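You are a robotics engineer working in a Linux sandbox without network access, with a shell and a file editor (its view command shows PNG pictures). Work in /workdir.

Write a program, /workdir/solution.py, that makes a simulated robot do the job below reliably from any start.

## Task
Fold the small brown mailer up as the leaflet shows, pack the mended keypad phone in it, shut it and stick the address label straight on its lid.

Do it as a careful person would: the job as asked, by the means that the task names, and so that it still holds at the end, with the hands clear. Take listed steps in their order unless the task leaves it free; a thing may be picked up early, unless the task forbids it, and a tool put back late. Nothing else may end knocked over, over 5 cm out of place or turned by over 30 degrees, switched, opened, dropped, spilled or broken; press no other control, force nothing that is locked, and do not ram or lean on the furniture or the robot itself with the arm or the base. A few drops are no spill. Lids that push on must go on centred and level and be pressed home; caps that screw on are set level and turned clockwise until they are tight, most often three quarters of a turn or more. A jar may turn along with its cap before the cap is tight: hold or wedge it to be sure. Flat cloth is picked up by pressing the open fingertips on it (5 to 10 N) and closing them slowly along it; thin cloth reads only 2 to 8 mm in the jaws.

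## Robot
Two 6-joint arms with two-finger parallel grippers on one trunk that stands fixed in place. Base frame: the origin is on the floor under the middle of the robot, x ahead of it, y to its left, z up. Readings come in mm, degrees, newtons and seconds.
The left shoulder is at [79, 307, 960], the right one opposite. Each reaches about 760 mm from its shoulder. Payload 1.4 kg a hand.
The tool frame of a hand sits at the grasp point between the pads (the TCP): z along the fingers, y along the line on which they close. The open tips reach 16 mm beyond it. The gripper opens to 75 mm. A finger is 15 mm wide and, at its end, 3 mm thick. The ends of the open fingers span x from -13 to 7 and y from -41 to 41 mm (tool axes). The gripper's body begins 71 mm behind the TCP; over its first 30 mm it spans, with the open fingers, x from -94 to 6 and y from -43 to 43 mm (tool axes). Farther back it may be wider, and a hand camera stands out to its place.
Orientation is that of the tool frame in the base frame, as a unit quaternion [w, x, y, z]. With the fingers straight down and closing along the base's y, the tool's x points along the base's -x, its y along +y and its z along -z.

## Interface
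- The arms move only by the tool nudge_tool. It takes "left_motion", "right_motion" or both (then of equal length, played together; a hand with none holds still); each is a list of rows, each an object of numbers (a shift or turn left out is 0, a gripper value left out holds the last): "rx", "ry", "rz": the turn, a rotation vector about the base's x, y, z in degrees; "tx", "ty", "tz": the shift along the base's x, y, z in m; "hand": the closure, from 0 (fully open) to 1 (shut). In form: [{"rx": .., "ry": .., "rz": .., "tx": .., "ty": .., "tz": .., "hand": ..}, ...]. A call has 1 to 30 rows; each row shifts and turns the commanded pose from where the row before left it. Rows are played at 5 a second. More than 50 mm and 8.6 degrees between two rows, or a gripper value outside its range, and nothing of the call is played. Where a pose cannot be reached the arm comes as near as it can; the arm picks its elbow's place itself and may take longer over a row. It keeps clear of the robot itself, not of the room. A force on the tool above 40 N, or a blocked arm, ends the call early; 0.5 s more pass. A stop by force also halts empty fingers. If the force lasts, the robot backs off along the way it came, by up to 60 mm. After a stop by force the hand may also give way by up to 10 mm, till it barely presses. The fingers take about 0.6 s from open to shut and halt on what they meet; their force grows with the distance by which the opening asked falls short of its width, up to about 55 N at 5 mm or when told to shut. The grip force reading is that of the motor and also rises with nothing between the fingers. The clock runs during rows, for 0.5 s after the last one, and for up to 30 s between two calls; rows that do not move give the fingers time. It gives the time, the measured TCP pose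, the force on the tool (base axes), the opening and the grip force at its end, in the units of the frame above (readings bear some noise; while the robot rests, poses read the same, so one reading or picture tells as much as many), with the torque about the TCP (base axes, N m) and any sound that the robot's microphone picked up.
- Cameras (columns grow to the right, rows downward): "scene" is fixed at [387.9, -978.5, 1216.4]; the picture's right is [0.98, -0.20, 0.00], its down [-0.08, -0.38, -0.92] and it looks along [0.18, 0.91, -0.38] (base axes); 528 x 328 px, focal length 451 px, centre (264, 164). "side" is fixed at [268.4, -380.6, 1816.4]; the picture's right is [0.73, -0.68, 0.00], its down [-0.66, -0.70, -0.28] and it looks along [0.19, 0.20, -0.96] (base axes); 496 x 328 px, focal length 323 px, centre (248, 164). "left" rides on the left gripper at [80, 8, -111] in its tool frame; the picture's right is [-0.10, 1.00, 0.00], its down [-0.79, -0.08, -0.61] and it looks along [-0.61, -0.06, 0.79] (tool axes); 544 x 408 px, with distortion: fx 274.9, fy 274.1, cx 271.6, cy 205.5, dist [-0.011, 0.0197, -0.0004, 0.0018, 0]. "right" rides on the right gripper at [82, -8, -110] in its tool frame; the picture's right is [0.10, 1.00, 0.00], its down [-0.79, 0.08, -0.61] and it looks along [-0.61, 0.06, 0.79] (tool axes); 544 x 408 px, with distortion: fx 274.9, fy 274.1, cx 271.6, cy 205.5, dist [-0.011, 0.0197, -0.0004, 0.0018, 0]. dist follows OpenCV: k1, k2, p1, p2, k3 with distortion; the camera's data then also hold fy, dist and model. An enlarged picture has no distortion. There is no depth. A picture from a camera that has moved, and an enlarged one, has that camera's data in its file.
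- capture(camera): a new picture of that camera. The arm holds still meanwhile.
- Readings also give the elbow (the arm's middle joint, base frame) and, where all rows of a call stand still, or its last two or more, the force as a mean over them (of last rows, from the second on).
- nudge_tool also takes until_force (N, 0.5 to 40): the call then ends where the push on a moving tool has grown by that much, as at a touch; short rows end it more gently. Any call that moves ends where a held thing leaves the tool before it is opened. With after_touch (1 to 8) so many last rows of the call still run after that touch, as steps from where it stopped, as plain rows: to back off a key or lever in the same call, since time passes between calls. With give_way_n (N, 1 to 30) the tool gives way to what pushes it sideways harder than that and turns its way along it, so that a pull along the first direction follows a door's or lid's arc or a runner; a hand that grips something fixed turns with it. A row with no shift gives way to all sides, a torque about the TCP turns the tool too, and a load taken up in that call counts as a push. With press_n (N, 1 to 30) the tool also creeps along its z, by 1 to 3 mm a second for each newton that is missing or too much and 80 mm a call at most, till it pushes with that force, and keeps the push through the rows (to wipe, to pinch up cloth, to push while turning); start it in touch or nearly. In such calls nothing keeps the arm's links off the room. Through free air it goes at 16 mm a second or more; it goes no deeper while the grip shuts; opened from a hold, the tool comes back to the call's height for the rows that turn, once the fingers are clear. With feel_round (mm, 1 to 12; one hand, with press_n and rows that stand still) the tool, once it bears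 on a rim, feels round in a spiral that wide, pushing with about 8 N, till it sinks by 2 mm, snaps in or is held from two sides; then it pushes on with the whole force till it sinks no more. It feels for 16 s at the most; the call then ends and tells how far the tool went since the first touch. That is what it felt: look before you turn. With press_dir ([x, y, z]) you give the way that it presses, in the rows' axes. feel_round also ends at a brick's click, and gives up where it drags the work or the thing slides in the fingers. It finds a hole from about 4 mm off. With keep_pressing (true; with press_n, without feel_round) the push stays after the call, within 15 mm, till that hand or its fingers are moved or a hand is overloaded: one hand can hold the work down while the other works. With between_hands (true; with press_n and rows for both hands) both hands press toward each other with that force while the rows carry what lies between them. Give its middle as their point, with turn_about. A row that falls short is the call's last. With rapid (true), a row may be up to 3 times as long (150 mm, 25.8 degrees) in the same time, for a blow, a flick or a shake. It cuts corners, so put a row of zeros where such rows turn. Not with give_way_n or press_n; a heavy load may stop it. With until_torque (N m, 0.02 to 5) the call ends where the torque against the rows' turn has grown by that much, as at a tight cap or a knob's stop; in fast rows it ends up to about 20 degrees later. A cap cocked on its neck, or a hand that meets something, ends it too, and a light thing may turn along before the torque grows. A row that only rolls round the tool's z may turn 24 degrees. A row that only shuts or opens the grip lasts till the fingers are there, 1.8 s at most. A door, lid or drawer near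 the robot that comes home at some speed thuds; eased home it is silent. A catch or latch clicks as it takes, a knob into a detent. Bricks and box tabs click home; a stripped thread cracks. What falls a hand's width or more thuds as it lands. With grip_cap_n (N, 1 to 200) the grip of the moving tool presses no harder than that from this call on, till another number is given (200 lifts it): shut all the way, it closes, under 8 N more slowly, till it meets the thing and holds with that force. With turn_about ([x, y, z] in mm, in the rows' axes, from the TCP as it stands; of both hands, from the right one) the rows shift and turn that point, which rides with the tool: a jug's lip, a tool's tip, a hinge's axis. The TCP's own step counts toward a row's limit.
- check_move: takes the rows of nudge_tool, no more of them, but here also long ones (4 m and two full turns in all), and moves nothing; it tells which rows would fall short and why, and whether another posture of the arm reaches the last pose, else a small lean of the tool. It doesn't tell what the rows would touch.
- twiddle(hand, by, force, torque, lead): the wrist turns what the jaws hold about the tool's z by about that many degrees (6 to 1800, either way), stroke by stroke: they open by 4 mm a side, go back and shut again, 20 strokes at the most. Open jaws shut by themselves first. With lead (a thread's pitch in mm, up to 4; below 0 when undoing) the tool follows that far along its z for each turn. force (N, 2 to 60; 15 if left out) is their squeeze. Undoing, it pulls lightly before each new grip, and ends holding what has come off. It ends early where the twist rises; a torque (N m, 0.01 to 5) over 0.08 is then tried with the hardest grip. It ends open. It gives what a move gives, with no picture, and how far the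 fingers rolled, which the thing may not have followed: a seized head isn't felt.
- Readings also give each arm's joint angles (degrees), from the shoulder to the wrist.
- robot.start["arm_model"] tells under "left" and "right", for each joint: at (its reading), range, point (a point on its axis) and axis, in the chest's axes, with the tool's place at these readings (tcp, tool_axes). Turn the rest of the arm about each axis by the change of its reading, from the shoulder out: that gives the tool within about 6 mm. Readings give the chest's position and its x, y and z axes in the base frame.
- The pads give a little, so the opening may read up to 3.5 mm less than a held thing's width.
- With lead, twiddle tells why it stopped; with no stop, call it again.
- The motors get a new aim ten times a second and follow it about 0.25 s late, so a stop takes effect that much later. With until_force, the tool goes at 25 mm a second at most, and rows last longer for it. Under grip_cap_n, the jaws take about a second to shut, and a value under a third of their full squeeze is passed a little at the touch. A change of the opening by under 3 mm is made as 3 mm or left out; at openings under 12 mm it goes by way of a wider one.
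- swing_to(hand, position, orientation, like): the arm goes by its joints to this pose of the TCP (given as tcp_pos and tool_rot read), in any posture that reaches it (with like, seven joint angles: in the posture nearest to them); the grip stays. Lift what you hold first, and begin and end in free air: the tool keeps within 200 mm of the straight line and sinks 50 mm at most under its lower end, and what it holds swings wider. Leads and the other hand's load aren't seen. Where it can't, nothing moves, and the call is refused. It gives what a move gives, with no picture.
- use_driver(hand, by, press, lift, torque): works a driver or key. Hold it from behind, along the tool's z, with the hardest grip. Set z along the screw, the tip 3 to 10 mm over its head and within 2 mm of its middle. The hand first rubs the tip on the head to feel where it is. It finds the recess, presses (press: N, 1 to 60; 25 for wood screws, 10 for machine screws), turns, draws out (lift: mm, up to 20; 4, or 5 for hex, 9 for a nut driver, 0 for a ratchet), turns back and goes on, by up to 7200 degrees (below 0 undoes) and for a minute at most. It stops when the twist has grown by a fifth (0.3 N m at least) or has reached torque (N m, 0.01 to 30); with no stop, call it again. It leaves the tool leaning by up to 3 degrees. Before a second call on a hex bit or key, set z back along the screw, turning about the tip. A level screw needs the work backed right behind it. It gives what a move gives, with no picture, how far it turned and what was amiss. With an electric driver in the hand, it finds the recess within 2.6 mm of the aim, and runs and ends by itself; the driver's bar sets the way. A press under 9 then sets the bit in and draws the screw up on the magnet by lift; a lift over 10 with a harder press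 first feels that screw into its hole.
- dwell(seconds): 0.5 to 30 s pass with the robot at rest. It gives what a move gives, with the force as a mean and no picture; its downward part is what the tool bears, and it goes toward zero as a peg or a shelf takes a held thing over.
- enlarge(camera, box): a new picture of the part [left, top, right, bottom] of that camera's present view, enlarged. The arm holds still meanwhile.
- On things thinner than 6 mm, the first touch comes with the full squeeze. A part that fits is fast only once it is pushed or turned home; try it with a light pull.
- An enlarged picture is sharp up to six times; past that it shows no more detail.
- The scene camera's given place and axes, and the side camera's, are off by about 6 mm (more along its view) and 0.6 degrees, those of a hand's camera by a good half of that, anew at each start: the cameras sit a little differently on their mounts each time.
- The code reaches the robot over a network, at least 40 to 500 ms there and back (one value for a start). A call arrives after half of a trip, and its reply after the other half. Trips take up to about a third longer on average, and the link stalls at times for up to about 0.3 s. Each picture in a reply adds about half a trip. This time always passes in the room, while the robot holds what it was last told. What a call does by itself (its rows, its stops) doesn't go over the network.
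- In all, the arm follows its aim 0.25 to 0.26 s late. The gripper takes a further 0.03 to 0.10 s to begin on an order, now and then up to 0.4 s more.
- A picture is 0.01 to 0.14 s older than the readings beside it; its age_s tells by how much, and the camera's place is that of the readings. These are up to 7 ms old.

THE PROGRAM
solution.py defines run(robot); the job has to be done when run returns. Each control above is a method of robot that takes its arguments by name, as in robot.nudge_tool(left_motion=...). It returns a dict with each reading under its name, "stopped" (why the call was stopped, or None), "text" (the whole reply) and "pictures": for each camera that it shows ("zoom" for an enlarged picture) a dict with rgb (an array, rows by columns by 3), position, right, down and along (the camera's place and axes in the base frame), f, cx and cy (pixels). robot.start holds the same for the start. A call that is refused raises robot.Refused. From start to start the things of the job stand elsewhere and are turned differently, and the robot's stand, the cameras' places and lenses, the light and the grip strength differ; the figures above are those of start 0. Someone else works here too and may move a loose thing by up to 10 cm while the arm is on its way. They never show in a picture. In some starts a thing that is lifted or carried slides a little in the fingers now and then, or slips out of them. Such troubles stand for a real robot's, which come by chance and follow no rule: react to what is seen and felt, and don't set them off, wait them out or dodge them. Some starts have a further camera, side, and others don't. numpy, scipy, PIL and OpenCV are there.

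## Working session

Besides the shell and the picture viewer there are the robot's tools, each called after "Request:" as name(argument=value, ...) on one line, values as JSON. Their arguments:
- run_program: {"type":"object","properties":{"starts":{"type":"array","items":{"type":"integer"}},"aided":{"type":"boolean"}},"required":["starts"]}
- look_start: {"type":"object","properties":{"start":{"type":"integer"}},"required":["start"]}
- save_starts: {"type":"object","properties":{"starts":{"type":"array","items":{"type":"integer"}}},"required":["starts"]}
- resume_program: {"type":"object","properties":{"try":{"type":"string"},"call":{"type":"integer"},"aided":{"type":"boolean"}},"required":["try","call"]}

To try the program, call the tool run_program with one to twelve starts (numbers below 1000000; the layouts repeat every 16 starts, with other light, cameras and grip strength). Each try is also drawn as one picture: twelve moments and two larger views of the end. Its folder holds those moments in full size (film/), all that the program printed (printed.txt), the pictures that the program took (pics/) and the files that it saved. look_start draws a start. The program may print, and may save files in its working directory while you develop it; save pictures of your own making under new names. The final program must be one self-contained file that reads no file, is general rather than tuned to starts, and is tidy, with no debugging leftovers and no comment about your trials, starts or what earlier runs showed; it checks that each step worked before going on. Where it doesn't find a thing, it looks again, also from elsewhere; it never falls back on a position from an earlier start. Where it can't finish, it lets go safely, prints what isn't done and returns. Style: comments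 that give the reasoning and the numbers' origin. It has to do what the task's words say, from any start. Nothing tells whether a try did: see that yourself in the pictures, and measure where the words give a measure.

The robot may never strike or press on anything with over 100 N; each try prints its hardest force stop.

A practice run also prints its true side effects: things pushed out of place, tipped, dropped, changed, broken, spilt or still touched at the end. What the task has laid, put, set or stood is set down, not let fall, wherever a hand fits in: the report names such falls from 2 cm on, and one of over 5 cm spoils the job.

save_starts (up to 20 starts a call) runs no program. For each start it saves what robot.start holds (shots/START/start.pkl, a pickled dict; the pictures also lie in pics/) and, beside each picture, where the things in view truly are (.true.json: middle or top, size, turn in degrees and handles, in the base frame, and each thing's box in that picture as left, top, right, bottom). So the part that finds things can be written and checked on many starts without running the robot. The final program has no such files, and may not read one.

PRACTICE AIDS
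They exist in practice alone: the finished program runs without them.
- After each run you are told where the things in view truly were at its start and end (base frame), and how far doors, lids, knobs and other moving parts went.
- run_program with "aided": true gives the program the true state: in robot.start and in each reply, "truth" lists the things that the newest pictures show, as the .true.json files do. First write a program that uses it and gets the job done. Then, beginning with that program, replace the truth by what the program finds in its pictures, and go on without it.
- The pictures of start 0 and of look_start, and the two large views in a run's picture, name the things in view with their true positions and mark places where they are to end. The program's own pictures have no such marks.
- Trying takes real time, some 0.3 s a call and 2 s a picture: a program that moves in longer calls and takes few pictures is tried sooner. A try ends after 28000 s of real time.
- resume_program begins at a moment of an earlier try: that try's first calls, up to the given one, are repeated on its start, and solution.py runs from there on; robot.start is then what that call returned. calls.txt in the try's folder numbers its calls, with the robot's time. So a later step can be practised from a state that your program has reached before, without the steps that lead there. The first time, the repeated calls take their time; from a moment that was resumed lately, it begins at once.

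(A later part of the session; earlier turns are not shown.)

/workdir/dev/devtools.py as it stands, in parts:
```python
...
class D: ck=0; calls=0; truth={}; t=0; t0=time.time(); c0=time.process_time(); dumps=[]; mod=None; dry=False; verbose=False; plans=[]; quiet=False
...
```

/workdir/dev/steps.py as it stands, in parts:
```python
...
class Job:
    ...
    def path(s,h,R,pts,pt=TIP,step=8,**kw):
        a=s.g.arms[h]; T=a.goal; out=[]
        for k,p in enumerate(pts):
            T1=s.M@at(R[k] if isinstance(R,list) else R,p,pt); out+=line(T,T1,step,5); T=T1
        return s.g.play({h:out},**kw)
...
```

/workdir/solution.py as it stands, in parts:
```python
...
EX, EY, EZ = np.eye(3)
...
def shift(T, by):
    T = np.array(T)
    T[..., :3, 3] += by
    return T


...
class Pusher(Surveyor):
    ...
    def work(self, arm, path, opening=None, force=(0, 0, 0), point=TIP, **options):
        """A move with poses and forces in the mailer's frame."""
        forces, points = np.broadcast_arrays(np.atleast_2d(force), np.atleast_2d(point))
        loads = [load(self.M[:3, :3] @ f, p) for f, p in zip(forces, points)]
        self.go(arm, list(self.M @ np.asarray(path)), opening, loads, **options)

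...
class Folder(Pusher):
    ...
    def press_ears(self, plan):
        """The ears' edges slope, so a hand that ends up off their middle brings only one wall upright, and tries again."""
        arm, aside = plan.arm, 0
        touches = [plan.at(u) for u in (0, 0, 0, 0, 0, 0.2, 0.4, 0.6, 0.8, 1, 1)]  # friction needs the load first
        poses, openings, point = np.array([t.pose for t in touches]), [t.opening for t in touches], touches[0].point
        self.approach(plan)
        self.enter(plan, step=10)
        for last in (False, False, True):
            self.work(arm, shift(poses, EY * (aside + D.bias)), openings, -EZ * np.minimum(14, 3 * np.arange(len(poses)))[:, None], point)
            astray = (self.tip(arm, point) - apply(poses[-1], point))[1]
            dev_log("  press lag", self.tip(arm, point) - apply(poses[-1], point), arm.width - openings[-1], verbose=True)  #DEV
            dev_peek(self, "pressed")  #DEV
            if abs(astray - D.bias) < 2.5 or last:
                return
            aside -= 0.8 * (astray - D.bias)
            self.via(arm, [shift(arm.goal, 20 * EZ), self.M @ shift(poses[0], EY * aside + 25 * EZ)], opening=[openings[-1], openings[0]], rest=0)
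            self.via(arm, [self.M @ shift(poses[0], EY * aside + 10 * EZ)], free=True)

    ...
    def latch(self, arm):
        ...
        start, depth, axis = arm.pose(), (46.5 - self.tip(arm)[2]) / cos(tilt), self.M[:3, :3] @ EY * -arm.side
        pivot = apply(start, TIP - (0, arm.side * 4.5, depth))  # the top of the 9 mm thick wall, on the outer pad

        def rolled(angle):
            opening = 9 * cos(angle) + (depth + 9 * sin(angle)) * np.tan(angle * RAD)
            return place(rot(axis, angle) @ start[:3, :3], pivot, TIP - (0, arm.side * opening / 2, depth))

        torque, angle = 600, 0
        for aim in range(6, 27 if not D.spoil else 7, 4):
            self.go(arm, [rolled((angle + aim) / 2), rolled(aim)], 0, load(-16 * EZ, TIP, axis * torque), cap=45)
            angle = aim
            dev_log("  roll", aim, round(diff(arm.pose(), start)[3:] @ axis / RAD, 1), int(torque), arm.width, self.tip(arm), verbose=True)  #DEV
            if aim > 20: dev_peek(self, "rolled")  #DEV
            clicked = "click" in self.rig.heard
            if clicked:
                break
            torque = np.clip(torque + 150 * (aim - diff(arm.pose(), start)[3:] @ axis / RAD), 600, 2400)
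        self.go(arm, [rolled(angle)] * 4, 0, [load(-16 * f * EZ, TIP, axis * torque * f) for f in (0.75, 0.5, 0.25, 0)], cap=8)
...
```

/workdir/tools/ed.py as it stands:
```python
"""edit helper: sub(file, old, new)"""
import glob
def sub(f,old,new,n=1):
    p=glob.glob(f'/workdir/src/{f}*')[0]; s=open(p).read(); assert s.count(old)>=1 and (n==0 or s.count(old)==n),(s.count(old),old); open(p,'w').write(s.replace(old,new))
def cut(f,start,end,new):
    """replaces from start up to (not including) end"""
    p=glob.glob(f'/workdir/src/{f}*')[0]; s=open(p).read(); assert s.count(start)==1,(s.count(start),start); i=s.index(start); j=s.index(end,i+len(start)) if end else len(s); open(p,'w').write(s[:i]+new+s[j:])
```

```bash
cd /workdir; cat src/30_arm.py src/45_moves.py; cat tools/go.sh tools/pk.py tools/rolls.py; cat tools/build.py
```

```text
# ---------------------------------------------------------------------------------------------------- the arms
HANDS = {-1: "left", 1: "right"}
JOINTS = [0, 1, 3, 4, 5, 6]  # the third of the seven readings belongs to no joint
OPEN = 75.0
TIP = np.array([0, 0, 16.0])  # the point between the fingertips, in the tool's frame
# What the joints do under load, from the readings beside camera poses: the servo's stiffness (N m per radian), the
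# give of the link that no reading shows (radians per N m), its slack, and the lag that friction usually causes.
SERVO = np.array([80, 80, 80, 10, 10, 10.0])
GIVE = np.array([0, 0.045, -0.07, 0.72, 0.85, 0]) * RAD
SLACK = np.array([-0.165, -0.07, -0.04, -0.02, -0.06, -0.03]) * RAD
FRICTION = np.array([0.2, 1.0, 0.95, 0.75, 0.7, 0.6]) * RAD
MASSES = np.array([1.47, 0.98, 0.47, 0.40, 0.55])  # kg: upper arm, forearm, two wrist links, gripper
UNCALIBRATED = np.eye(18)[16] * -0.9  # see Arm.calibrate; both shoulder mounts nod by about 0.9 degrees


def place(R, p, point=TIP):
    """Tool poses with the rotations R that put a point of the tool at p. Takes whole arrays."""
    R = np.asarray(R)
    p = np.asarray(p, float) - (R @ np.asarray(point, float)[..., None])[..., 0]
    T = np.zeros(p.shape[:-1] + (4, 4))
    T[..., :3, :3], T[..., :3, 3], T[..., 3, 3] = R, p, 1
    return T


def read_pose(reply, hand):
    w, x, y, z = reply[hand + "_tool_rot"]
    return pose(Rotation.from_quat([x, y, z, w]).as_matrix(), reply[hand + "_tcp_pos"])


def camera_pose(picture):
    R = np.stack([picture["right"], picture["down"], picture["along"]], 1)
    return pose(Rotation.from_matrix(R).as_matrix(), picture["position"])


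class Chain:
    """The arm as its readings see it. Joint angles are in radians."""

    def __init__(self, model, chest):
        self.home = np.radians(model["at"])[JOINTS]
        self.limits = np.radians(model["range"])[JOINTS]
        self.points = np.array(model["point"])[JOINTS] + chest
        self.axes = unit(np.array(model["axis"])[JOINTS])
        R = Rotation.from_matrix(np.array(model["tool_axes"]).T).as_matrix()
        self.tool = pose(R, np.array(model["tcp"]) + chest)

    def links(self, q):
        """The tool's pose, and a point on each joint's axis and its direction."""
        R, p, points, directions = np.eye(3), np.zeros(3), np.empty((6, 3)), np.empty((6, 3))
        for i in range(6):
            points[i], directions[i] = R @ self.points[i] + p, R @ self.axes[i]
            R = R @ from_rotvec(self.axes[i] * (q[i] - self.home[i]))
            p = points[i] - R @ self.points[i]
        return pose(R, p) @ self.tool, points, directions

    def forward(self, q):
        return self.links(q)[0]

    def jacobian(self, q):
        T, points, directions = self.links(q)
        return T, np.vstack([np.cross(directions, T[:3, 3] - points).T, directions.T])

    def inverse(self, T, q, limited=True):
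        """Joint angles for T, from q on, and the mm that they fall short (a radian counts as 200 mm)."""
        weights = np.array([1, 1, 1, 200, 200, 200.0])
        for _ in range(40):
            now, J = self.jacobian(q)
            error, J = diff(T, now) * weights, J * weights[:, None]
            if np.abs(error).max() < 0.01:
                break
            step = np.linalg.solve(J.T @ J + 10 * np.eye(6), J.T @ error)
            q = q + step * min(1, 0.4 / np.abs(step).max())
            q = np.clip(q, *self.limits.T) if limited else q
        return q, np.linalg.norm(error)


class Arm:
    """One soft arm: where its tool truly is, and what to command so that it gets somewhere and pushes there.

    A joint stops short of its command by its friction, and gives way to a load like a spring. Both are added to
    the commands beforehand, which makes the arm exact in free air and lets it press with a chosen force.
    """

    def __init__(self, side, start):
        self.side, self.name = side, HANDS[side]
        self.chain = Chain(start["arm_model"][self.name], np.round(start["chest position"], -1))
        self.read(start)
        self.command_q = self.q.copy()
        self.nominal_mount = inv(read_pose(start, self.name)) @ camera_pose(start["pictures"][self.name])
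        self.offset, self.friction = np.zeros(6), FRICTION.copy()
        self.doubt = np.tile(np.diag([0.15, 0.3]) ** 2 * RAD ** 2, (6, 1, 1))  # of offset and friction
        self.opening, self.load, self.travelled = OPEN, np.zeros(9), np.zeros(6)
        self.cargo = None  # points of a thing that it carries, in the tool's frame
        self.calibrate(UNCALIBRATED)
        self.restart(start)

    def calibrate(self, x):
        """x: six joint zeros, shift and turn of the camera's mount, shift and turn of the shoulder."""
        shoulder = pose(None, self.chain.points[0])
        self.zero = x[:6] * RAD
        self.mount = self.nominal_mount @ pose(from_rotvec(x[9:12] * RAD), x[6:9])
        self.base = shoulder @ pose(from_rotvec(x[15:18] * RAD), x[12:15]) @ inv(shoulder)
        self.goal, self.goal_q = self.pose(), self.q.copy()

    def read(self, reply):
        rough = np.radians(reply[self.name + "_joint angles"])[JOINTS]
        self.q = self.chain.inverse(read_pose(reply, self.name), rough, limited=False)[0]
        self.width = reply[self.name + "_width"]

    def restart(self, reply):
        """After a stop, the robot takes the place it has reached for its command, though not exactly."""
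        self.command, self.command_q = read_pose(reply, self.name), self.q.copy()
        self.goal, self.goal_q = self.pose(), self.q.copy()
        self.heading, self.adrift = np.zeros(6), True

    def gravity(self, q):
        T, points, directions = self.chain.links(q)
        centres = np.array([points[1:3].mean(0), points[2:4].mean(0), points[4], points[5], apply(T, (-45, 0, -110))])
        borne = MASSES * (np.arange(1, 6) >= np.arange(6)[:, None])
        lever = ((centres - points[:, None]) * borne[..., None]).sum(1) / 1000
        return -9.81 * (directions[:, 0] * lever[:, 1] - directions[:, 1] * lever[:, 0])

    def friction_at(self, q):
        """The shoulder's friction grows with the weight it bears."""
        return self.friction + np.eye(6)[1] * 0.13 * RAD * (abs(self.gravity(q)[1]) - 7)

    def bent(self):
        """The joint angles with the give and slack that the readings miss."""
        lag, friction = self.command_q - self.q, self.friction_at(self.q)
        torque = SERVO * (lag - self.offset - np.clip(lag - self.offset, -friction, friction))
        return self.q + GIVE * (self.gravity(self.q) - torque) + SLACK * np.clip(lag / FRICTION, -1, 1)

    def pose(self):
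        return self.base @ self.chain.forward(self.bent() + self.zero)

    def compliance(self, point):
        """How far a point of the tool gives way, in mm per N."""
        T, J = self.chain.jacobian(self.q)
        moves = J[:3] + np.cross(J[3:].T, T[:3, :3] @ point).T
        return moves @ np.diag(1 / SERVO + GIVE) @ moves.T / 1000

    def plan(self, path, loads):
        """The poses to command for a path of true poses. A load is force, point of the tool, and torque (N mm)."""
        q, resting, heading, travelled, commands = self.goal_q, self.q, self.heading, np.zeros(6), []
        for T, load in zip(path, loads):
            q, short = self.chain.inverse(inv(self.base) @ T, q + self.zero + GIVE * self.gravity(q))
            if short > 15:
                raise Failed(f"the {self.name} arm does not reach")
            q = q - self.zero - GIVE * self.gravity(q)
            step = q - resting
            moving = np.abs(step) > 0.12 * RAD
            travelled = np.where(moving & (np.sign(step) != heading), 0, travelled) + np.abs(step) * moving
            heading, resting = np.where(moving, np.sign(step), heading), np.where(moving, q, resting)
            wrench = np.r_[load[:3], np.cross(T[:3, :3] @ load[3:6], load[:3]) + load[6:]]
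            spring = self.chain.jacobian(q)[1].T @ wrench / 1000 * (1 / SERVO + GIVE)
            commands.append(q + self.offset + heading * (0.9 * self.friction_at(q) - SLACK) + spring)
        state = dict(goal=path[-1], goal_q=q, heading=heading, travelled=travelled, load=loads[-1], command_q=commands[-1])
        return [self.chain.forward(c) for c in commands], state

    def learn(self):
        """After a move through free air, a Kalman filter per joint updates its offset and its friction."""
        lag = self.command_q - self.q - self.offset - self.heading * self.friction_at(self.q)
        self.doubt += np.diag([0.05, 0.03]) ** 2 * RAD ** 2
        for i in np.flatnonzero(self.travelled > 0.8 * RAD):
            seen = np.array([1, self.heading[i]])
            gain = self.doubt[i] @ seen / (seen @ self.doubt[i] @ seen + (0.2 * RAD) ** 2)
            self.offset[i] += gain[0] * np.clip(lag[i], -RAD, RAD)
            self.friction[i] += gain[1] * np.clip(lag[i], -RAD, RAD)
            self.doubt[i] -= np.outer(gain, seen @ self.doubt[i])


def load(force, point=TIP, torque=(0, 0, 0)):
    """What a point of the tool is to exert."""
    return np.r_[force, point, torque].astype(float)


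def padded(values, n):
    values = list(values)
    return values + values[-1:] * (n - len(values))


class Rig:
    """Both arms behind the robot's calls."""

    def __init__(self, robot):
        self.robot = robot
        self.arms = {side: Arm(side, robot.start) for side in HANDS}
        self.stopped, self.heard = None, ""

    def call(self, name, **arguments):
        reply = getattr(self.robot, name)(**arguments)
        dev_call(self, name, reply)  #DEV
        if "left_tcp_pos" in reply:
            for arm in self.arms.values():
                arm.read(reply)
        return reply

    def play(self, moves, rest=1, free=False, cap=None, resumes=4):
        """moves: arm -> (true poses, openings, loads), one row each; shorter lists hold their last value."""
        n = max(len(path) for path, _, _ in moves.values())
        moves = {arm: [padded(values, n) for values in move] for arm, move in moves.items()}
        plans = {arm: arm.plan(path, loads) for arm, (path, _, loads) in moves.items()}
        rows, source = {arm: [] for arm in moves}, []
        for k in range(n):
            steps = {arm: diff(plan[k], plan[k - 1] if k else arm.command) for arm, (plan, _) in plans.items()}
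            parts = int(np.ceil(max(max(1, np.linalg.norm(d[:3]) / 49, np.linalg.norm(d[3:]) / RAD / 8.5)
                                    for d in steps.values())))  # a row may have 50 mm and 8.6 degrees
            source += [k] * parts
            for arm, d in steps.items():
                row = np.r_[d[:3] / parts / 1000, d[3:] / RAD / parts, np.clip(1 - moves[arm][1][k] / OPEN, 0, 1)]
                rows[arm] += [dict(zip(("tx", "ty", "tz", "rx", "ry", "rz", "hand"), row.tolist()))] * parts
        source += [n - 1] * rest
        for arm, (plan, state) in plans.items():
            vars(arm).update(state, command=plan[-1], opening=moves[arm][1][-1])
            rows[arm] += [{"hand": rows[arm][-1]["hand"]}] * rest
        options, self.heard = {} if cap is None else {"grip_cap_n": cap}, ""
        for first in range(0, len(source), 30):
            reply = self.call("nudge_tool", **{a.name + "_motion": rows[a][first:first + 30] for a in moves}, **options)
            self.stopped, self.heard = reply["stopped"], self.heard + reply["text"]
            if self.stopped:
                # A stop lets go of both arms' commands, also of an arm that only stood and pressed.
                for arm in self.arms.values():
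                    if arm not in moves and arm.load[:3].any():
                        moves[arm] = [[arm.goal] * n, [arm.opening] * n, [arm.load] * n]
                    arm.restart(reply)
                # Card that slips off a finger counts as a thing lost, but is no reason to stop folding.
                if "left the tool" in self.stopped and resumes:
                    row = [int(word) for word in self.stopped.split() if word.isdigit()][:1] or [1]
                    k = source[min(first + row[0], len(source)) - 1]
                    left = {arm: [values[k:] for values in move] for arm, move in moves.items()}
                    return self.play(left, rest, False, cap, resumes - 1)
                raise Stopped(self.stopped)
        for arm in moves:
            arm.adrift |= f"{arm.name} hand out of reach" in self.heard
            if free and arm.adrift and not arm.load[:3].any():
                self.anchor(arm)
            elif free:
                arm.learn()

    def anchor(self, arm):
        """Rows are relative, so after a stop the robot's command is not exactly known. A swing sets it anew."""
        arm.command_q = arm.command_q - arm.offset
        arm.command = arm.chain.forward(arm.command_q)
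        x, y, z, w = Rotation.from_matrix(arm.command[:3, :3]).as_quat().tolist()
        try:
            self.call("swing_to", hand=arm.name, position=arm.command[:3, 3].tolist(), orientation=[w, x, y, z],
                      like=np.insert(np.degrees(arm.command_q), 2, 0).tolist())
        except self.robot.Refused as refusal:
            dev_log("  swing refused", refusal)  #DEV
            arm.restart(self.call("dwell", seconds=0.5))
            return
        arm.offset, arm.adrift = np.zeros(6), False
        arm.doubt[:, 0], arm.doubt[:, :, 0], arm.doubt[:, 0, 0] = 0, 0, (0.15 * RAD) ** 2
        dev_log("  anchored", arm.name, *[(a.command_q - a.q) / RAD for a in self.arms.values()], verbose=True)  #DEV

    def dwell(self, seconds):
        self.call("dwell", seconds=seconds)


# ---------------------------------------------------------------------------------------------------- moving
class Mover(Room):
    """Moves of the hands that all steps share."""

    def __init__(self, robot):
        super().__init__()
        self.rig = Rig(robot)
        self.arms = self.rig.arms

    def tip(self, arm, point=TIP):
        """Where a point of the tool is, in the mailer's frame."""
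        return apply(inv(self.M) @ arm.pose(), point)

    def together(self, moves, **options):
        """moves: arm -> (poses, opening, force). Opening and force are one value or a list; None keeps the opening."""
        full = {}
        for arm, (path, opening, force) in moves.items():
            loads = [f if len(f) == 9 else load(f) for f in np.atleast_2d(np.zeros(3) if force is None else force)]
            full[arm] = (path, np.atleast_1d(arm.opening if opening is None else opening), loads)
        self.rig.play(full, **options)

    def go(self, arm, path, opening=None, force=None, **options):
        self.together({arm: (path, opening, force)}, **options)

    def stay(self, arm, rows, opening=None, force=None, **options):
        self.go(arm, [arm.goal] * rows, opening, force, **options)

    def via(self, arm, keys, step=8, turn=5, opening=None, force=None, **options):
        """Straight from one key pose to the next."""
        path, openings = [arm.goal], [arm.opening]
        for T, width in zip(keys, np.broadcast_to(arm.opening if opening is None else opening, len(keys))):
            part = line(path[-1], T, step, turn)
            path += part
            openings += list(np.linspace(openings[-1], width, len(part) + 1)[1:])
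        self.go(arm, path[1:], openings[1:], force, **options)

    def route(self, arm, goal, opening, other):
        """The shortest of some detours (higher, farther out, nearer) that is clear: poses, openings and spare room."""
        def numbers(T):
            back, lean, spin = Rotation.from_matrix(AHEAD.T @ T[:3, :3] @ UPRIGHT.T).as_euler("XYZ", degrees=True)
            return np.r_[apply(T, TIP), lean * arm.side, back, wrap(spin * arm.side - 30) + 30]  # as the wrist turns

        def poses(x):
            return place(AHEAD @ hand_turn(arm.side, x[..., 3:]), x[..., :3])

        start, end, routes = numbers(arm.goal), numbers(goal), []
        for height in (0, 815, 850, 900, 960):
            a, b = (np.r_[x[:2], max(x[2], height), x[3:]] for x in (start, end))
            routes += [(start, a, a + (b - a) * np.repeat([0.5, turn], 3) - (near, arm.side * out, 0, 0, 0, 0), b, end)
                       for turn in (0.5, 0, 1) for out in (0, 80, 160) for near in (0, 80, 150)]
        routes = np.array(routes)
        widths = np.array([arm.opening, arm.opening, (arm.opening + opening) / 2, opening, opening])
        t = np.linspace(0, 1, 7)[1:, None]
        samples = poses((routes[:, :-1, None] * (1 - t) + routes[:, 1:, None] * t).reshape(len(routes), -1, 6))
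        sampled_widths = np.interp(np.arange(1, 25) / 6, range(5), widths)
        spare = self.spare(arm, samples[:1], sampled_widths, other=other)
        if spare[0] < 8:
            spare = self.spare(arm, samples, sampled_widths, other=other)
        lengths = np.linalg.norm(np.diff(routes[:len(spare)], axis=1), axis=-1).sum(1)
        k = np.argmax(np.minimum(spare, 8) - lengths / 100)
        path, openings = [], []
        for i, (a, b) in enumerate(zip(routes[k], routes[k][1:])):
            n = int(np.ceil(max(np.linalg.norm((b - a)[:3]) / 40, np.abs(b - a)[3:].sum() / 9)))
            path += list(poses(np.linspace(a, b, n + 1)[1:])) if n else []
            openings += list(np.linspace(widths[i], widths[i + 1], n + 1)[1:])
        dev_route(self, arm, samples[k:k + 1], sampled_widths, other, spare[k])  #DEV
        return path or [goal], openings[:-1] + [opening], spare[k]

    def standing(self, arm):
        return swept(arm, [arm.goal], arm.opening)

    def travel(self, arm, goal, opening=None, **options):
        path, openings, spare = self.route(arm, goal, arm.opening if opening is None else opening,
                                           self.standing(self.arms[-arm.side]))
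        if spare < -25:
            raise Failed(f"no way for the {arm.name} hand")
        self.go(arm, path, openings, **{"free": True, **options})

    def travel_both(self, goals, opening, **options):
        """goals: side -> pose. The hands go at the same time if they stay apart, else one after the other."""
        routes = {self.arms[side]: self.route(self.arms[side], T, opening, ()) for side, T in goals.items()}
        n = max(len(path) for path, _, _ in routes.values())
        a, b = (body(arm, np.array(padded(path, n)), padded(widths, n))[0] for arm, (path, widths, _) in routes.items())
        if apart(a, b) > 0 and min(spare for _, _, spare in routes.values()) > -25:
            self.together({arm: (path, widths, None) for arm, (path, widths, _) in routes.items()}, free=True, **options)
            return
        blocked = {s: self.route(self.arms[s], T, opening, self.standing(self.arms[-s]))[2] for s, T in goals.items()}
        for side in sorted(goals, key=blocked.get, reverse=True):
            self.travel(self.arms[side], goals[side], opening, **options)
#!/bin/bash
# go.sh 'setup code' [ck tuple] [first]
cd /workdir; printf 'def run(robot):\n    %s\n    dev_run(Job,robot,%s,%s)\n' "${1:-pass}" "${2:-None}" "${3:-None}" > /tmp/extra.py; python3 tools/build.py /tmp/extra.py
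"""pk.py run start first last [cols width] : montage of the zoom peeks taken between two calls"""
import sys,glob,re,os
run,S,a,b=sys.argv[1],sys.argv[2],int(sys.argv[3]),int(sys.argv[4]); d=f'{run}_start{S}'
calls=[l.split() for l in open(f'/workdir/runs/{d}/calls.txt')]; shots=[(int(c[0]),c[3]) for c in calls if c[3] in('capture','enlarge')]
files=sorted([f for f in os.listdir(f'/workdir/runs/{d}/pics') if f.endswith('.png') and not f.startswith('000')],key=lambda f:int(f.split('_')[0]))
shots=shots[-len(files):]; kinds=os.environ.get('K','enlarge')
sel=[(c,f[:-4]) for (c,k),f in zip(shots,files) if a<=c<=b and k in kinds]; print(sel)
os.system(f"python3 /workdir/tools/m.py {d} {' '.join(sys.argv[5:7]) or '3 420'} "+' '.join(f for c,f in sel))
import glob,re,sys
for d in sorted(sum((glob.glob('/workdir/runs/%s_start*'%r) for r in sys.argv[1:]),[])):
    try: T=open(d+'/verbose.txt').read()
    except: continue
    parts=T.split('>> ')
    for prev,p in zip(parts,parts[1:]):
        if not p.startswith('roll_side'): continue
        g=lambda r,t=p: (re.findall(r,t) or [''])[-1]
        st=lambda t,ks: ' '.join(g(r'\b%s=(-?\d+(?:\(-?\d+!\))?)'%k,g(r'\[#.*',t)) or '0' for k in ks)
        s='L' if p.startswith('roll_side -1') else 'R'
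        if 'squeezed' not in p: continue
        print(d[14:].replace('_start','_'),s,'fb',st(prev,['front','back']),'oti',st(prev,[s+'out',s+'top',s+'in']),'| lag',re.sub(r' +',' ',g(r'press lag (.*)'))[:22],'| g6',g(r'6\.0:(.*)'),'| sq',re.sub(r' +',' ',g(r'squeezed ([\d.]+ .*)')),'| roll',g(r'roll (\d+) '),g(r'roll \d+ [-\d.]+ \d+ ([\d.]+)'),'CLICK' if 'click' in p else '=> '+st(p,[s+'out',s+'top',s+'in','front','back']))
"""build.py [final] [main.py]: joins src/*.py into solution.py"""
import sys,glob,re
final='final' in sys.argv; extra=[a for a in sys.argv[1:] if a.endswith('.py')]
text=''.join(open(f).read() for f in sorted(glob.glob('/workdir/src/*.py')))
dev=text.replace('import cv2\n',"import sys; sys.path.insert(0,'/workdir/dev')\nfrom devtools import *\nimport cv2\n",1)
open('/workdir/dev/sol.py','w').write(dev)
if final: out=''.join(l for l in text.splitlines(True) if not l.rstrip().endswith('#DEV'))
else: out=dev+''.join('\n\n'+open(f).read() for f in extra)
compile(out,'solution.py','exec')
if 'only' not in sys.argv: open('/workdir/solution.py','w').write(out)
print(len(out.splitlines()),'lines')
```

```bash
cd /workdir; cat > /tmp/e.py <<'EOF'
import sys; sys.path.insert(0,'/workdir/tools')
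from ed import *
sub('80',"""        for last in (False, False, True):
            self.work(arm, shift(poses, EY * (aside + D.bias)),""","""        poses = shift(poses, EY * D.bias)  #DEV
        for last in (False, False, True):
            self.work(arm, shift(poses, EY * aside),""")
sub('80',"if abs(astray - D.bias) < 2.5 or last:","if abs(astray) < 2.5 or last:")
sub('80',"aside -= 0.8 * (astray - D.bias)","aside -= 0.8 * astray")
sub('80',"""        for aim in range(6, 27 if not D.spoil else 7, 4):
""","""        for aim in range(6, 27, 4):
            if D.spoil and aim > 6: break  #DEV
""")
EOF
python3 /tmp/e.py; python3 tools/build.py final; grep -n "dev_\|D\.\b" solution.py | head; python3 -m pyflakes solution.py 2>&1 | head; cat tools/dry.sh; grep -n "def sabotage" -A22 dev/devtools.py
```

```text
2467 lines
739:            back, lean, spin = Rotation.from_matrix(AHEAD.T @ T[:3, :3] @ UPRIGHT.T).as_euler("XYZ", degrees=True)
python3.13: No module named pyflakes
#!/bin/bash
for S in "$@"; do ( mkdir -p /workdir/runs/dry_start$S; cd /workdir/runs/dry_start$S; python3 /workdir/dev/fake.py $S 2>&1 | tail -4 ) & [ $(jobs -r | wc -l) -ge 2 ] && wait -n; done; wait
for S in "$@"; do echo "S$S: $(grep -c '>>' /workdir/runs/dry_start$S/log.txt) steps, last $(grep '>>' /workdir/runs/dry_start$S/log.txt | tail -1)"; python3 /workdir/tools/log.py dry $S | grep 'station\|FAIL\|route' | sed 's/@0 //; s/plan [a-zA-Z_ ]*-[0-9]*;//g' | cut -c1-150 | head -${N:-8}; done
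113:def sabotage(n,*a):
114-    if not hasattr(D,'mode'):
115-        M=D.job.M; y=np.degrees(np.arctan2(M[1,0],M[0,0])); D.mode='spoil' if y>90 else 'bias' if y>0 else 'none' if y<-170 else 'spoil'
116-    first=n=='roll_side' and D.job.tries[n,a]==0
117-    D.spoil=first and D.mode=='spoil'; D.bias=7*(first and D.mode=='bias'); D.peek=n=='roll_side'
118-    return n!='pinch' and D.job.tries[n,a]>=4 or D.job.slides[n,a]>=6
```

```bash
cd /workdir; cat src/88_stations.py src/60_tracking.py
```

```text
# ---------------------------------------------------------------------------------------------------- making room
SLIDE_N, SLIDE_MU = 8, 0.4
DRAG_TURNS = [(15, -10, 15), (15, 0, 15), (24, 14, 55)]
HOME = np.array([410, 10, -88])  # x, y and yaw of the mailer that suit both arms in nearly all steps
RIMS = {name: edge_samples(panel.outline.points, 25)[0] for name, panel in PANELS.items()}
WORK_AREA = Outline(mirrored([(150, -115), (250, -65), (250, 170), (110, 260)]))  # where the hands come low


class Stager(Labeller):
    """Moves the mailer to where the next step has room, and the phone out of the way."""

    def leeway(self, places, ignore=()):
        """The mm that the mailer has to spare at places (x, y, yaw): to other things, and before it tips off the bench."""
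        points = np.vstack([apply(F, RIMS[name]) for name, F in frames(self.angles).items()])
        points = spread_out(points, places, TABLE + CARD)
        gaps = [block_gap(points, block).min(-1) + 12 * (name == "trunk") for name, block in self.all_but(*ignore).items()]
        return np.min(gaps + [places[..., 0] - self.near - 60, self.left - 90 - places[..., 1]], 0)

    def way(self, goal, ignore=()):
        """The best of many ways to slide the mailer to a place, each through two others; and its leeway."""
        rng, start, middle = np.random.default_rng(0), xy_yaw(self.M), np.array([0, 45, 0])

        def moved(places, sign):  # the blank needs least room when it turns about its middle
            return places + sign * (turned("ZX", places[..., 2], 0) @ middle)

        turn = wrap(goal[2] - start[2])
        ends = [moved(np.array([start, (*goal[:2], start[2] + t)]), 1) for t in (turn, turn - 360 * np.sign(turn))[:1 + (abs(turn) > 100)]]
        keys = np.repeat([np.linspace(*pair, 4) for pair in ends], 150, 0)
        keys[:, 1:3] += rng.normal(0, (45, 60, abs(turn) / 5), (len(keys), 2, 3)) * (np.arange(len(keys)) % 150 / 100)[:, None, None]
        t = np.linspace(0, 1, 7)[1:, None]
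        ways = moved((keys[:, :-1, None] * (1 - t) + keys[:, 1:, None] * t).reshape(len(keys), -1, 3), -1)
        allowance = max(0, 15 - self.leeway(start, ignore)) * np.linspace(1, -1, ways.shape[1]).clip(0)  # to get out of a tight spot
        leeway = (self.leeway(ways, ignore) + allowance).min(1)
        lengths = np.linalg.norm(np.diff(keys, axis=1) * (1, 1, 2), axis=-1).sum(1)
        k = np.argmax(np.minimum(leeway, 20) - lengths / 40)
        return np.vstack([start, ways[k]]), leeway[k]

    def slide(self, way):
        """Moves the mailer along the first part of a way, as far as the hands can turn with it."""
        way = way[:max(2, np.sum(np.maximum.accumulate(np.abs(way[:, 2] - way[0, 2])) < 80))]
        places = np.array([self.M] + [T for a, b in zip(way, way[1:]) for T in line(level(*a), level(*b), 10, 4)])
        sampled = np.linspace(0, len(places) - 1, 4).astype(int)
        (self.shove if self.angles["front"] > 65 and not self.shut() else self.drag)(places, sampled, [self.angles] + [{}] * 3)
        self.M = places[-1]

    def drag(self, places, sampled, states):
        """Drags the mailer under the fingertips of both hands. It only turns along if they are far apart."""
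        grid = ground_grid((0, 70), (180, 160), 0, 20).reshape(-1, 3)
        spots = np.vstack([grid[PANELS[name].outline.distance(grid) < -12] for name, F in frames(self.angles).items() if F[2, 2] > cos(5)])
        if self.shut():
            spots = lifted(rectangle(144, 30), LID_TOP)
        tips, middle = (np.stack([apply(T, points) for T in places], -2) for points in (spots, (0, 35, 0)))
        tips = tips[((tips[..., 0] > self.near + 20) & (tips[..., 1] < self.left - 20)).all(1)]  # over the bench
        paths, ways, first = {}, {}, None
        for side, arm in self.arms.items():
            # A hand that points away from its shoulder digs in or lifts off as it slides, so that is the last choice.
            turns, costs = AHEAD @ hand_turn(side, DRAG_TURNS), (0, 15, 60)
            grips = place(turns[:, None, None], tips).reshape(-1, len(places), 4, 4)
            spare = self.spare(arm, grips[:, sampled], 0, states)
            outward = np.minimum((side * (middle - tips)[..., 1]).min(1), 130)
            for k in np.argsort(np.add.outer(costs, -outward).ravel() - 8 * np.minimum(spare, 3))[:200]:
                spheres = body(arm, grips[k, sampled], 0)[0]
                if spare[k] > -12 and (first is None or apart(first, spheres) > 0):
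                    break
            else:
                raise Failed(f"no room for the {arm.name} hand to slide the mailer")
            dev_log("  foothold", apply(inv(self.M), tips[k % len(tips), 0]), k // len(tips), round(spare[k]))  #DEV
            paths[arm], ways[arm], first = grips[k], unit(np.diff(tips[k % len(tips)], axis=0)), spheres
        for arm, path in paths.items():
            self.hold(Hold(arm, inv(self.M) @ path[0], 0, SLIDE_N))
        self.together({arm: (list(path[1:]), 0, SLIDE_N * (SLIDE_MU * ways[arm] - EZ)) for arm, path in paths.items()})
        dev_log("  slid", xy_yaw(places[-1]), "tip lag", *[apply(arm.goal, TIP) - apply(arm.pose(), TIP) for arm in paths], verbose=True)  #DEV
        self.together({arm: ([arm.pose()] * 2, 0, [-SLIDE_N / 2 * EZ, 0 * EZ]) for arm in paths}, rest=0)
        for arm in paths:
            self.unhold(arm)

    def shove(self, places, sampled, states):
        """Takes the mailer by its upright front wall, beside the thumb notch, with the hand that has more room."""
        front, plans = min(self.angles["front"], 90), []
        for side, arm in self.arms.items():
            def make(x):
                grip = place(turned("XYZ", 90 - front, side * x[:, 0], side * 90) @ UPRIGHT, self.spot("front", side * 38, -80, -CARD / 2, {}))
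                return inv(self.M) @ places[sampled] @ grip[:, None]

            self.cramp = side * places[:, 1, 3].mean() / 50
            try:
                grip = self.best(arm, make, [12], [22], 30, states, ["front"])[0][0]
                plans.append((self.cramp, side, grip))
            except Failed:
                continue
        if not plans:
            raise Failed("neither hand can slide the mailer")
        _, side, grip = min(plans)
        arm, grips = self.arms[side], places @ grip
        self.travel(arm, shift(grips[0], 50 * EZ), 30, cap=20, rest=0)
        self.via(arm, [grips[0]], step=12, free=True)
        self.stay(arm, 7, 0, rest=0)
        self.go(arm, list(grips[1:]), rest=2)
        self.stay(arm, 3, 30, rest=0)
        self.via(arm, [shift(grips[-1], 50 * EZ)], step=12, rest=0)

    def rate(self, step, **changes):
        """The room that a step would lack if things were otherwise, such as M, the mailer's place."""
        now = {name: getattr(self, name) for name in changes}
        vars(self).update(changes, cramp=0)
        try:
            next(step())
            return self.cramp
        except Failed:
            return np.inf
        finally:
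            vars(self).update(now)

    def station(self, step):
        """A place where the step has clearly more room than it has here, or None."""
        def awkward(p, ignore=()):  # near HOME the steps have margins that the model of the hands does not show
            x, y, yaw = p - HOME
            astray = np.linalg.norm([x, y / 2.5, wrap(yaw - y / 10) * 2.5])  # off the middle, it turns to face the robot
            if astray > 130:
                return np.inf
            cramp = self.rate(step, M=level(*p), blocks=self.all_but(*ignore))
            return cramp + max(0, astray - 18) / 3 + max(0, 8 - self.leeway(p, ignore))

        here = xy_yaw(self.M)
        cramp = awkward(here)
        if cramp <= 4:
            return None
        places = HOME + np.stack(np.meshgrid(range(-140, 81, 20), range(-120, 181, 30), range(-24, 25, 12)), -1).reshape(-1, 3)
        cost = np.linalg.norm((places - HOME) * (1, 0.4, 2.5), axis=1)
        places[:, 2] += (places[:, 1] - HOME[1]) // 10
        cost += 8 * np.maximum(0, 25 - self.leeway(places, ["phone"]))
        best, tried = (cramp - 4, None), []
        for p in places[np.argsort(cost)]:
            if best[0] <= 2 or len(tried) == 14:
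                break
            if all(np.linalg.norm((p - q) * (1, 0.7, 2)) > 38 for q in tried):
                tried.append(p)
                best = min(best, (awkward(p, ["phone"]), p), key=lambda pair: pair[0])
        dev_log("  station", here, np.round(cramp), "->", best, len(tried))  #DEV
        return best[1]

    def phone_place(self, way):
        """Where to put the phone: clear of the mailer's way and of the hands' work, and handy to pack. None if it is."""
        def rim(places):
            return spread_out(edge_samples(rectangle(*PHONE[:2]), 16)[0], places, TABLE + 8)

        def clear(places):
            shapes = [(WORK_AREA, way[-1], 10)] + [(BLANK_SHAPE, p, -10) for p in way]
            return np.min([shape.distance(apply(inv(level(*p)), rim(places))) + more for shape, p, more in shapes], (0, 2))

        def unhandy(phone):
            return self.rate(self.pack, M=level(*way[-1]), phone=phone)

        here = xy_yaw(self.phone)
        now = clear(here[None])[0] - 50 * (unhandy(self.phone) > 12)
        if now >= 3:
            return None
        grid = np.meshgrid(range(0, 360, 30), np.arange(self.near + 35, 640, 15), np.arange(-50, self.left - 30, 15), indexing="ij")
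        places = np.stack([*grid[1:], grid[0]], -1).reshape(-1, 3)
        # The open fingers need 20 mm beside the phone, and the gripper's body 50 beside anything tall.
        gaps = [block_gap(rim(places), block).min(1) - 40 for block in self.all_but("phone").values()]
        gaps += [rim(places)[..., 0].min(1) - self.near + 5, self.left - rim(places)[..., 1].max(1) + 5, clear(places)]
        grips = place(turned("ZX", places[:, 2], 0) @ hand_turn(-1, (5, 0, 90)), lifted(places[:, :2], TABLE))
        score = np.minimum(np.min(gaps + [3 * (posture(self.arms[-1], grips)[0] - 3)], 0), 20)
        order = [k for k in np.argsort(np.linalg.norm(places - here, axis=1) / 60 - score) if score[k] > now + 8]
        tried = []
        for p in places[order]:
            if len(tried) < 20 and all(np.linalg.norm((p - q) * (1, 1, 2)) > 55 for q in tried):
                tried.append(p)
                spot = level(*p, TABLE)
                if self.rate(lambda: self.carry_phone(spot)) < 6 and unhandy(spot) < 8:
                    dev_log("  phone clear", round(now), p, round(clear(p[None])[0]), len(tried), verbose=True)  #DEV
                    return spot
        dev_log("  no place for the phone", round(now), len(tried))  #DEV
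        return None


# ---------------------------------------------------------------------------------------------------- reading the folds
def panel_tables():
    """Points round all panels with their tangents and panel numbers; and the panel at each mm of the blank."""
    rims = [edge_samples(panel.outline.points, 5) for panel in PANELS.values()]
    grid = ground_grid((0, 0), (260, 260), 0, 1)
    distances = np.array([panel.outline.distance(grid) for panel in PANELS.values()])
    return (np.vstack([points for points, _ in rims]) - EZ * CARD / 2, np.vstack([along for _, along in rims]),
            np.repeat(range(len(rims)), [len(points) for points, _ in rims]),
            np.where(distances.min(0) < 0.8, distances.argmin(0), -1))


RIM, RIM_ALONG, RIM_PANEL, OWNER = panel_tables()


def hangs_on(name, crease):
    return name is not None and (name == crease or hangs_on(PANELS[name].parent, crease))


MOVES_WITH = np.array([[hangs_on(name, crease) for crease in CREASES] for name in PANELS])
Contour = namedtuple("Contour", "points outward panel pixels normals lengths free")
Reading = namedtuple("Reading", "M angles share")


def panel_poses(M, angles):
    return M @ np.array(list(frames(angles).values()))


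def contour(view, F):
    """The edges of the card that a view should show with the panels at F. `free` ones have no card behind them."""
    R, camera = F[RIM_PANEL, :3, :3], view.T[:3, 3]
    points, along = (np.einsum("nij,nj->ni", R, v) for v in (RIM, RIM_ALONG))
    points, face = points + F[RIM_PANEL, :3, 3], R[:, :, 2]
    outward = unit(np.cross(along, points - camera))
    outward *= np.sign((outward * np.cross(along, face)).sum(1, keepdims=True))
    points += face * CARD / 2 * np.sign((outward * face).sum(1, keepdims=True))  # the face that stands out farther
    pixels = view.project(points)
    k = np.flatnonzero(view.inside(pixels, 4) & (view.sample(view.hidden, pixels) < 0.1))
    # How far behind each point a ray that passes just outside it meets another panel.
    rays = points[k] + 2.5 * outward[k] - camera
    origins, ways = np.einsum("pji,pj->pi", F[:, :3, :3], camera - F[:, :3, 3]), rays @ F[:, :3, :3]
    nearest, numbers = np.full(len(k), np.inf), np.arange(len(F))[:, None]
    for z in (0, -CARD):
        t = (z - origins[:, None, 2]) / (ways[..., 2] + 1e-9)
        i, j = (np.clip(origins[:, None, axis] + t * ways[..., axis] + 260.5, 0, 520).astype(int) for axis in (0, 1))
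        nearest = np.minimum(nearest, np.where((OWNER[j, i] == numbers) & (RIM_PANEL[k] != numbers), t, np.inf).min(0))
    behind = (nearest - 1) * np.linalg.norm(rays, axis=1)
    k, behind = k[behind > 9], behind[behind > 9]
    tangents = view.project(points[k] + along[k]) - pixels[k]
    normals = unit(tangents)[:, ::-1] * (-1, 1)
    normals *= np.sign(((view.project(points[k] + outward[k]) - pixels[k]) * normals).sum(1, keepdims=True))
    return Contour(points[k], outward[k], RIM_PANEL[k], pixels[k], normals, 5 * np.linalg.norm(tangents, axis=1), np.isinf(behind))


def edge_strength(view, edge, steps):
    """How clearly the picture has each edge at these pixel steps outward, from 0 to about 1."""
    probes = edge.pixels[:, None] + np.r_[steps - 1, steps + 1][:, None] * edge.normals[:, None]
    fall = np.subtract(*np.split(view.sample(view.marks, probes), 2, 1))
    return np.where(edge.free[:, None], np.maximum(fall[..., 0], 0) / 0.25, np.abs(fall[..., 1]) / 0.25)


def agreement(views, M, angles):
    """How well a state of the mailer explains the pictures, in pixels of edge found."""
    F, score = panel_poses(M, angles), 0
    corners = [apply(T, lifted(panel.outline.points, z)) for T, panel in zip(F, PANELS.values()) for z in (0, -CARD)]
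    for view in views:
        edge, mask = contour(view, F), np.zeros(view.card.shape, np.uint8)
        score += edge.lengths @ (np.minimum(edge_strength(view, edge, np.arange(-1.5, 2)).max(1), 1) - 0.45)
        pixels = np.int32((view.project(np.vstack(corners)) - 0.5) * 16)
        for polygon in np.split(pixels, np.cumsum([len(c) for c in corners])[:-1]):
            cv2.fillPoly(mask, [polygon], 1, shift=4)
        score += cv2.mean(view.card, mask)[0] * cv2.countNonZero(mask) / 6
    return score


def lid_down(angles):
    """Whether the tuck flap has reached the front wall."""
    return angles["lid"] + angles["back"] > 155


def boxed_in(angles):
    """The creases that cannot move, so that pictures could only mislead: on the bench, in a latched wall, under the lid."""
    names = [LETTER[side] + name for side in LETTER if latched(angles, side) for name in ("top", "in", "fear", "bear")]
    return names + ["tuck", "Lwing", "Rwing"] * int(lid_down(angles) or angles["back"] < 15) + ["lid"] * int(angles["back"] < 15)


def refine(views, M, angles, expected, reaches):
    """Moves the mailer, its creases and a little the cameras onto the nearest edges. Gives M, angles and the share found."""
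    angles, turns, wide = dict(angles), np.zeros((len(views), 3)), 0.0
    cameras, n, unseen = [view.T for view in views], 3 + len(CREASES), boxed_in(angles)
    for reach in reaches:
        F, rows, errors, weights = panel_poses(M, angles), [], [], []
        hinges = np.array([apply(T, PANELS[name].hinge) for T, name in zip(F[1:], CREASES)])
        pivots = np.array([T[:3, :3] @ PANELS[name].axis for T, name in zip(F[1:], CREASES)]) * RAD
        for k, view in enumerate(views):
            edge, steps = contour(view, F), np.arange(-reach, reach + 0.01, 0.25)
            strength = edge_strength(view, edge, steps)
            best = (np.minimum(strength, 1) * (1 - 0.3 * np.abs(steps) / reach) + 0.05 * strength).argmax(1)
            near = np.maximum(strength - 0.6 * strength[np.arange(len(best)), best, None], 0) * (np.abs(steps - steps[best, None]) < 2)
            errors.append(near @ steps / (near.sum(1) + 1e-9) - wide * edge.free)
            weights.append(np.clip(2 * strength.max(1) - 0.6, 0, 1) * edge.lengths / 8 * np.where(edge.free, 1, 0.5))
            gain = edge.outward * ((view.project(edge.points + edge.outward) - edge.pixels) * edge.normals).sum(1, keepdims=True)
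            J = np.zeros((len(gain), n + 3 * len(views) + 1))
            J[:, :2], J[:, 2], J[:, -1] = gain[:, :2], np.cross(edge.points - M[:3, 3], gain)[:, 2] * RAD, edge.free
            J[:, 3:n] = np.einsum("nck,ck->nc", np.cross(edge.points[:, None] - hinges, gain[:, None]), pivots) * MOVES_WITH[edge.panel]
            J[:, n + 3 * k:n + 3 * k + 3] = np.cross(gain, edge.points - view.T[:3, 3]) * RAD
            rows.append(J)
        J, error, weight = np.vstack(rows), np.concatenate(errors), np.concatenate(weights)
        astray = np.array([(expected[name] - angles[name]) * (name not in unseen) for name in CREASES])
        pull = np.r_[0, 0, 0, astray * (np.abs(astray) < 12), -turns.ravel(), -wide]
        firmness = np.r_[30, 30, 10, [0.01 if name in unseen else 4 for name in CREASES], [0.15] * turns.size, 0.3] ** -2.0
        x = np.zeros(len(pull))
        for _ in range(4):
            w = weight / (1 + ((error - J @ x) / (0.3 + reach / 5)) ** 2)
            x = np.linalg.solve(J.T * w @ J + np.diag(firmness), J.T * w @ error + firmness * pull)
        M, turns, wide = level(*(xy_yaw(M) + x[:3])), turns + x[n:-1].reshape(-1, 3), wide + x[-1]
        angles.update({name: angles[name] + change for name, change in zip(CREASES, x[3:n])})
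        for view, T, turn in zip(views, cameras, turns):
            view.T = pose(from_rotvec(turn * RAD) @ T[:3, :3], T[:3, 3])
    found = (np.abs(error - J @ x) < 1.5) & (weight > 0)
    return M, angles, found[J[:, -1] > 0].mean()


def locate(views, M, angles, far, turn):
    """The place within `far` mm and `turn` degrees of M where the least of the card would show as something else."""
    grid = ground_grid((0, 73), (192, 168), 0, 16).reshape(-1, 3)
    points = np.vstack([apply(F, grid[PANELS[name].outline.distance(grid) < 0]) for name, F in frames(angles).items()])
    images = [cv2.GaussianBlur(np.minimum(view.card, 0.2), (0, 0), 2) for view in views]
    best, spans = xy_yaw(M), np.array([far, far, turn], float)
    while spans[0] > 5:
        steps = np.stack(np.meshgrid(*(np.linspace(-s, s, 2 * max(2, int(s / p)) + 1) for s, p in zip(spans, (20, 20, 8)))), -1)
        places = best + steps.reshape(-1, 3)
        scores = np.concatenate([sum(view.seen_from_above(image, spread_out(points, some, TABLE + CARD)).sum(1)
                                     for view, image in zip(views, images)) for some in np.array_split(places, len(places) // 100)])
        best, spans = places[scores.argmax()], np.minimum(spans / 2.5, (16, 16, 6))
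    return level(*best)


def trials(angles, name):
    """Other states of the mailer: a crease turned, alone or with the next one turned back; or a whole side changed."""
    low, high = {"lid": (-36, 92), "wing": (-60, 108)}.get(name.lstrip("LR"), (0, 126))
    states = [{**angles, name: angle} for angle in range(low, high + 1, 6)]
    child = {"back": "lid", "lid": "tuck", "Lout": "Lin", "Rout": "Rin", "Ltop": "Lin", "Rtop": "Rin"}.get(name)
    states += [{**state, child: angles[name] + angles[child] - state[name]} for state in states if child]
    for side, letter in LETTER.items():
        if name == letter + "out" and min(angles[letter + "fear"], angles[letter + "bear"]) > 60:
            states = states * (not latched(angles, side)) + [{**angles, **LATCHED[side]}, {**angles, **SPRUNG[side]}]
    return states * (name not in boxed_in(angles))


def read_mailer(views, M, expected, far, turn):
    """The mailer's place and creases, and the share of its outline that the pictures bear out."""
    def merit(angles):  # a crease leaves what is expected of it only for 30 pixels of edge, so hidden ones stay
        return agreement(views, M, angles) - sum(min(2 * abs(angles[name] - expected[name]), 30) for name in CREASES)

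    views = [copy(view) for view in views]
    M, angles, share = refine(views, locate(views, M, expected, far, turn), expected, expected, (9, 7, 5, 3))
    for _ in range(3):
        before = angles
        for name in CREASES:
            angles = max([angles] + trials(angles, name), key=merit)
        if angles is before:
            break
        M, angles, share = refine(views, M, angles, expected, (7, 5, 3))
    for side in LETTER:
        if latched(angles, side):
            angles.update({name: LATCHED[side][name] for name in boxed_in(angles) if name in LATCHED[side]})
    return Reading(*refine(views, M, angles, expected, (3, 2.5, 2)))
```

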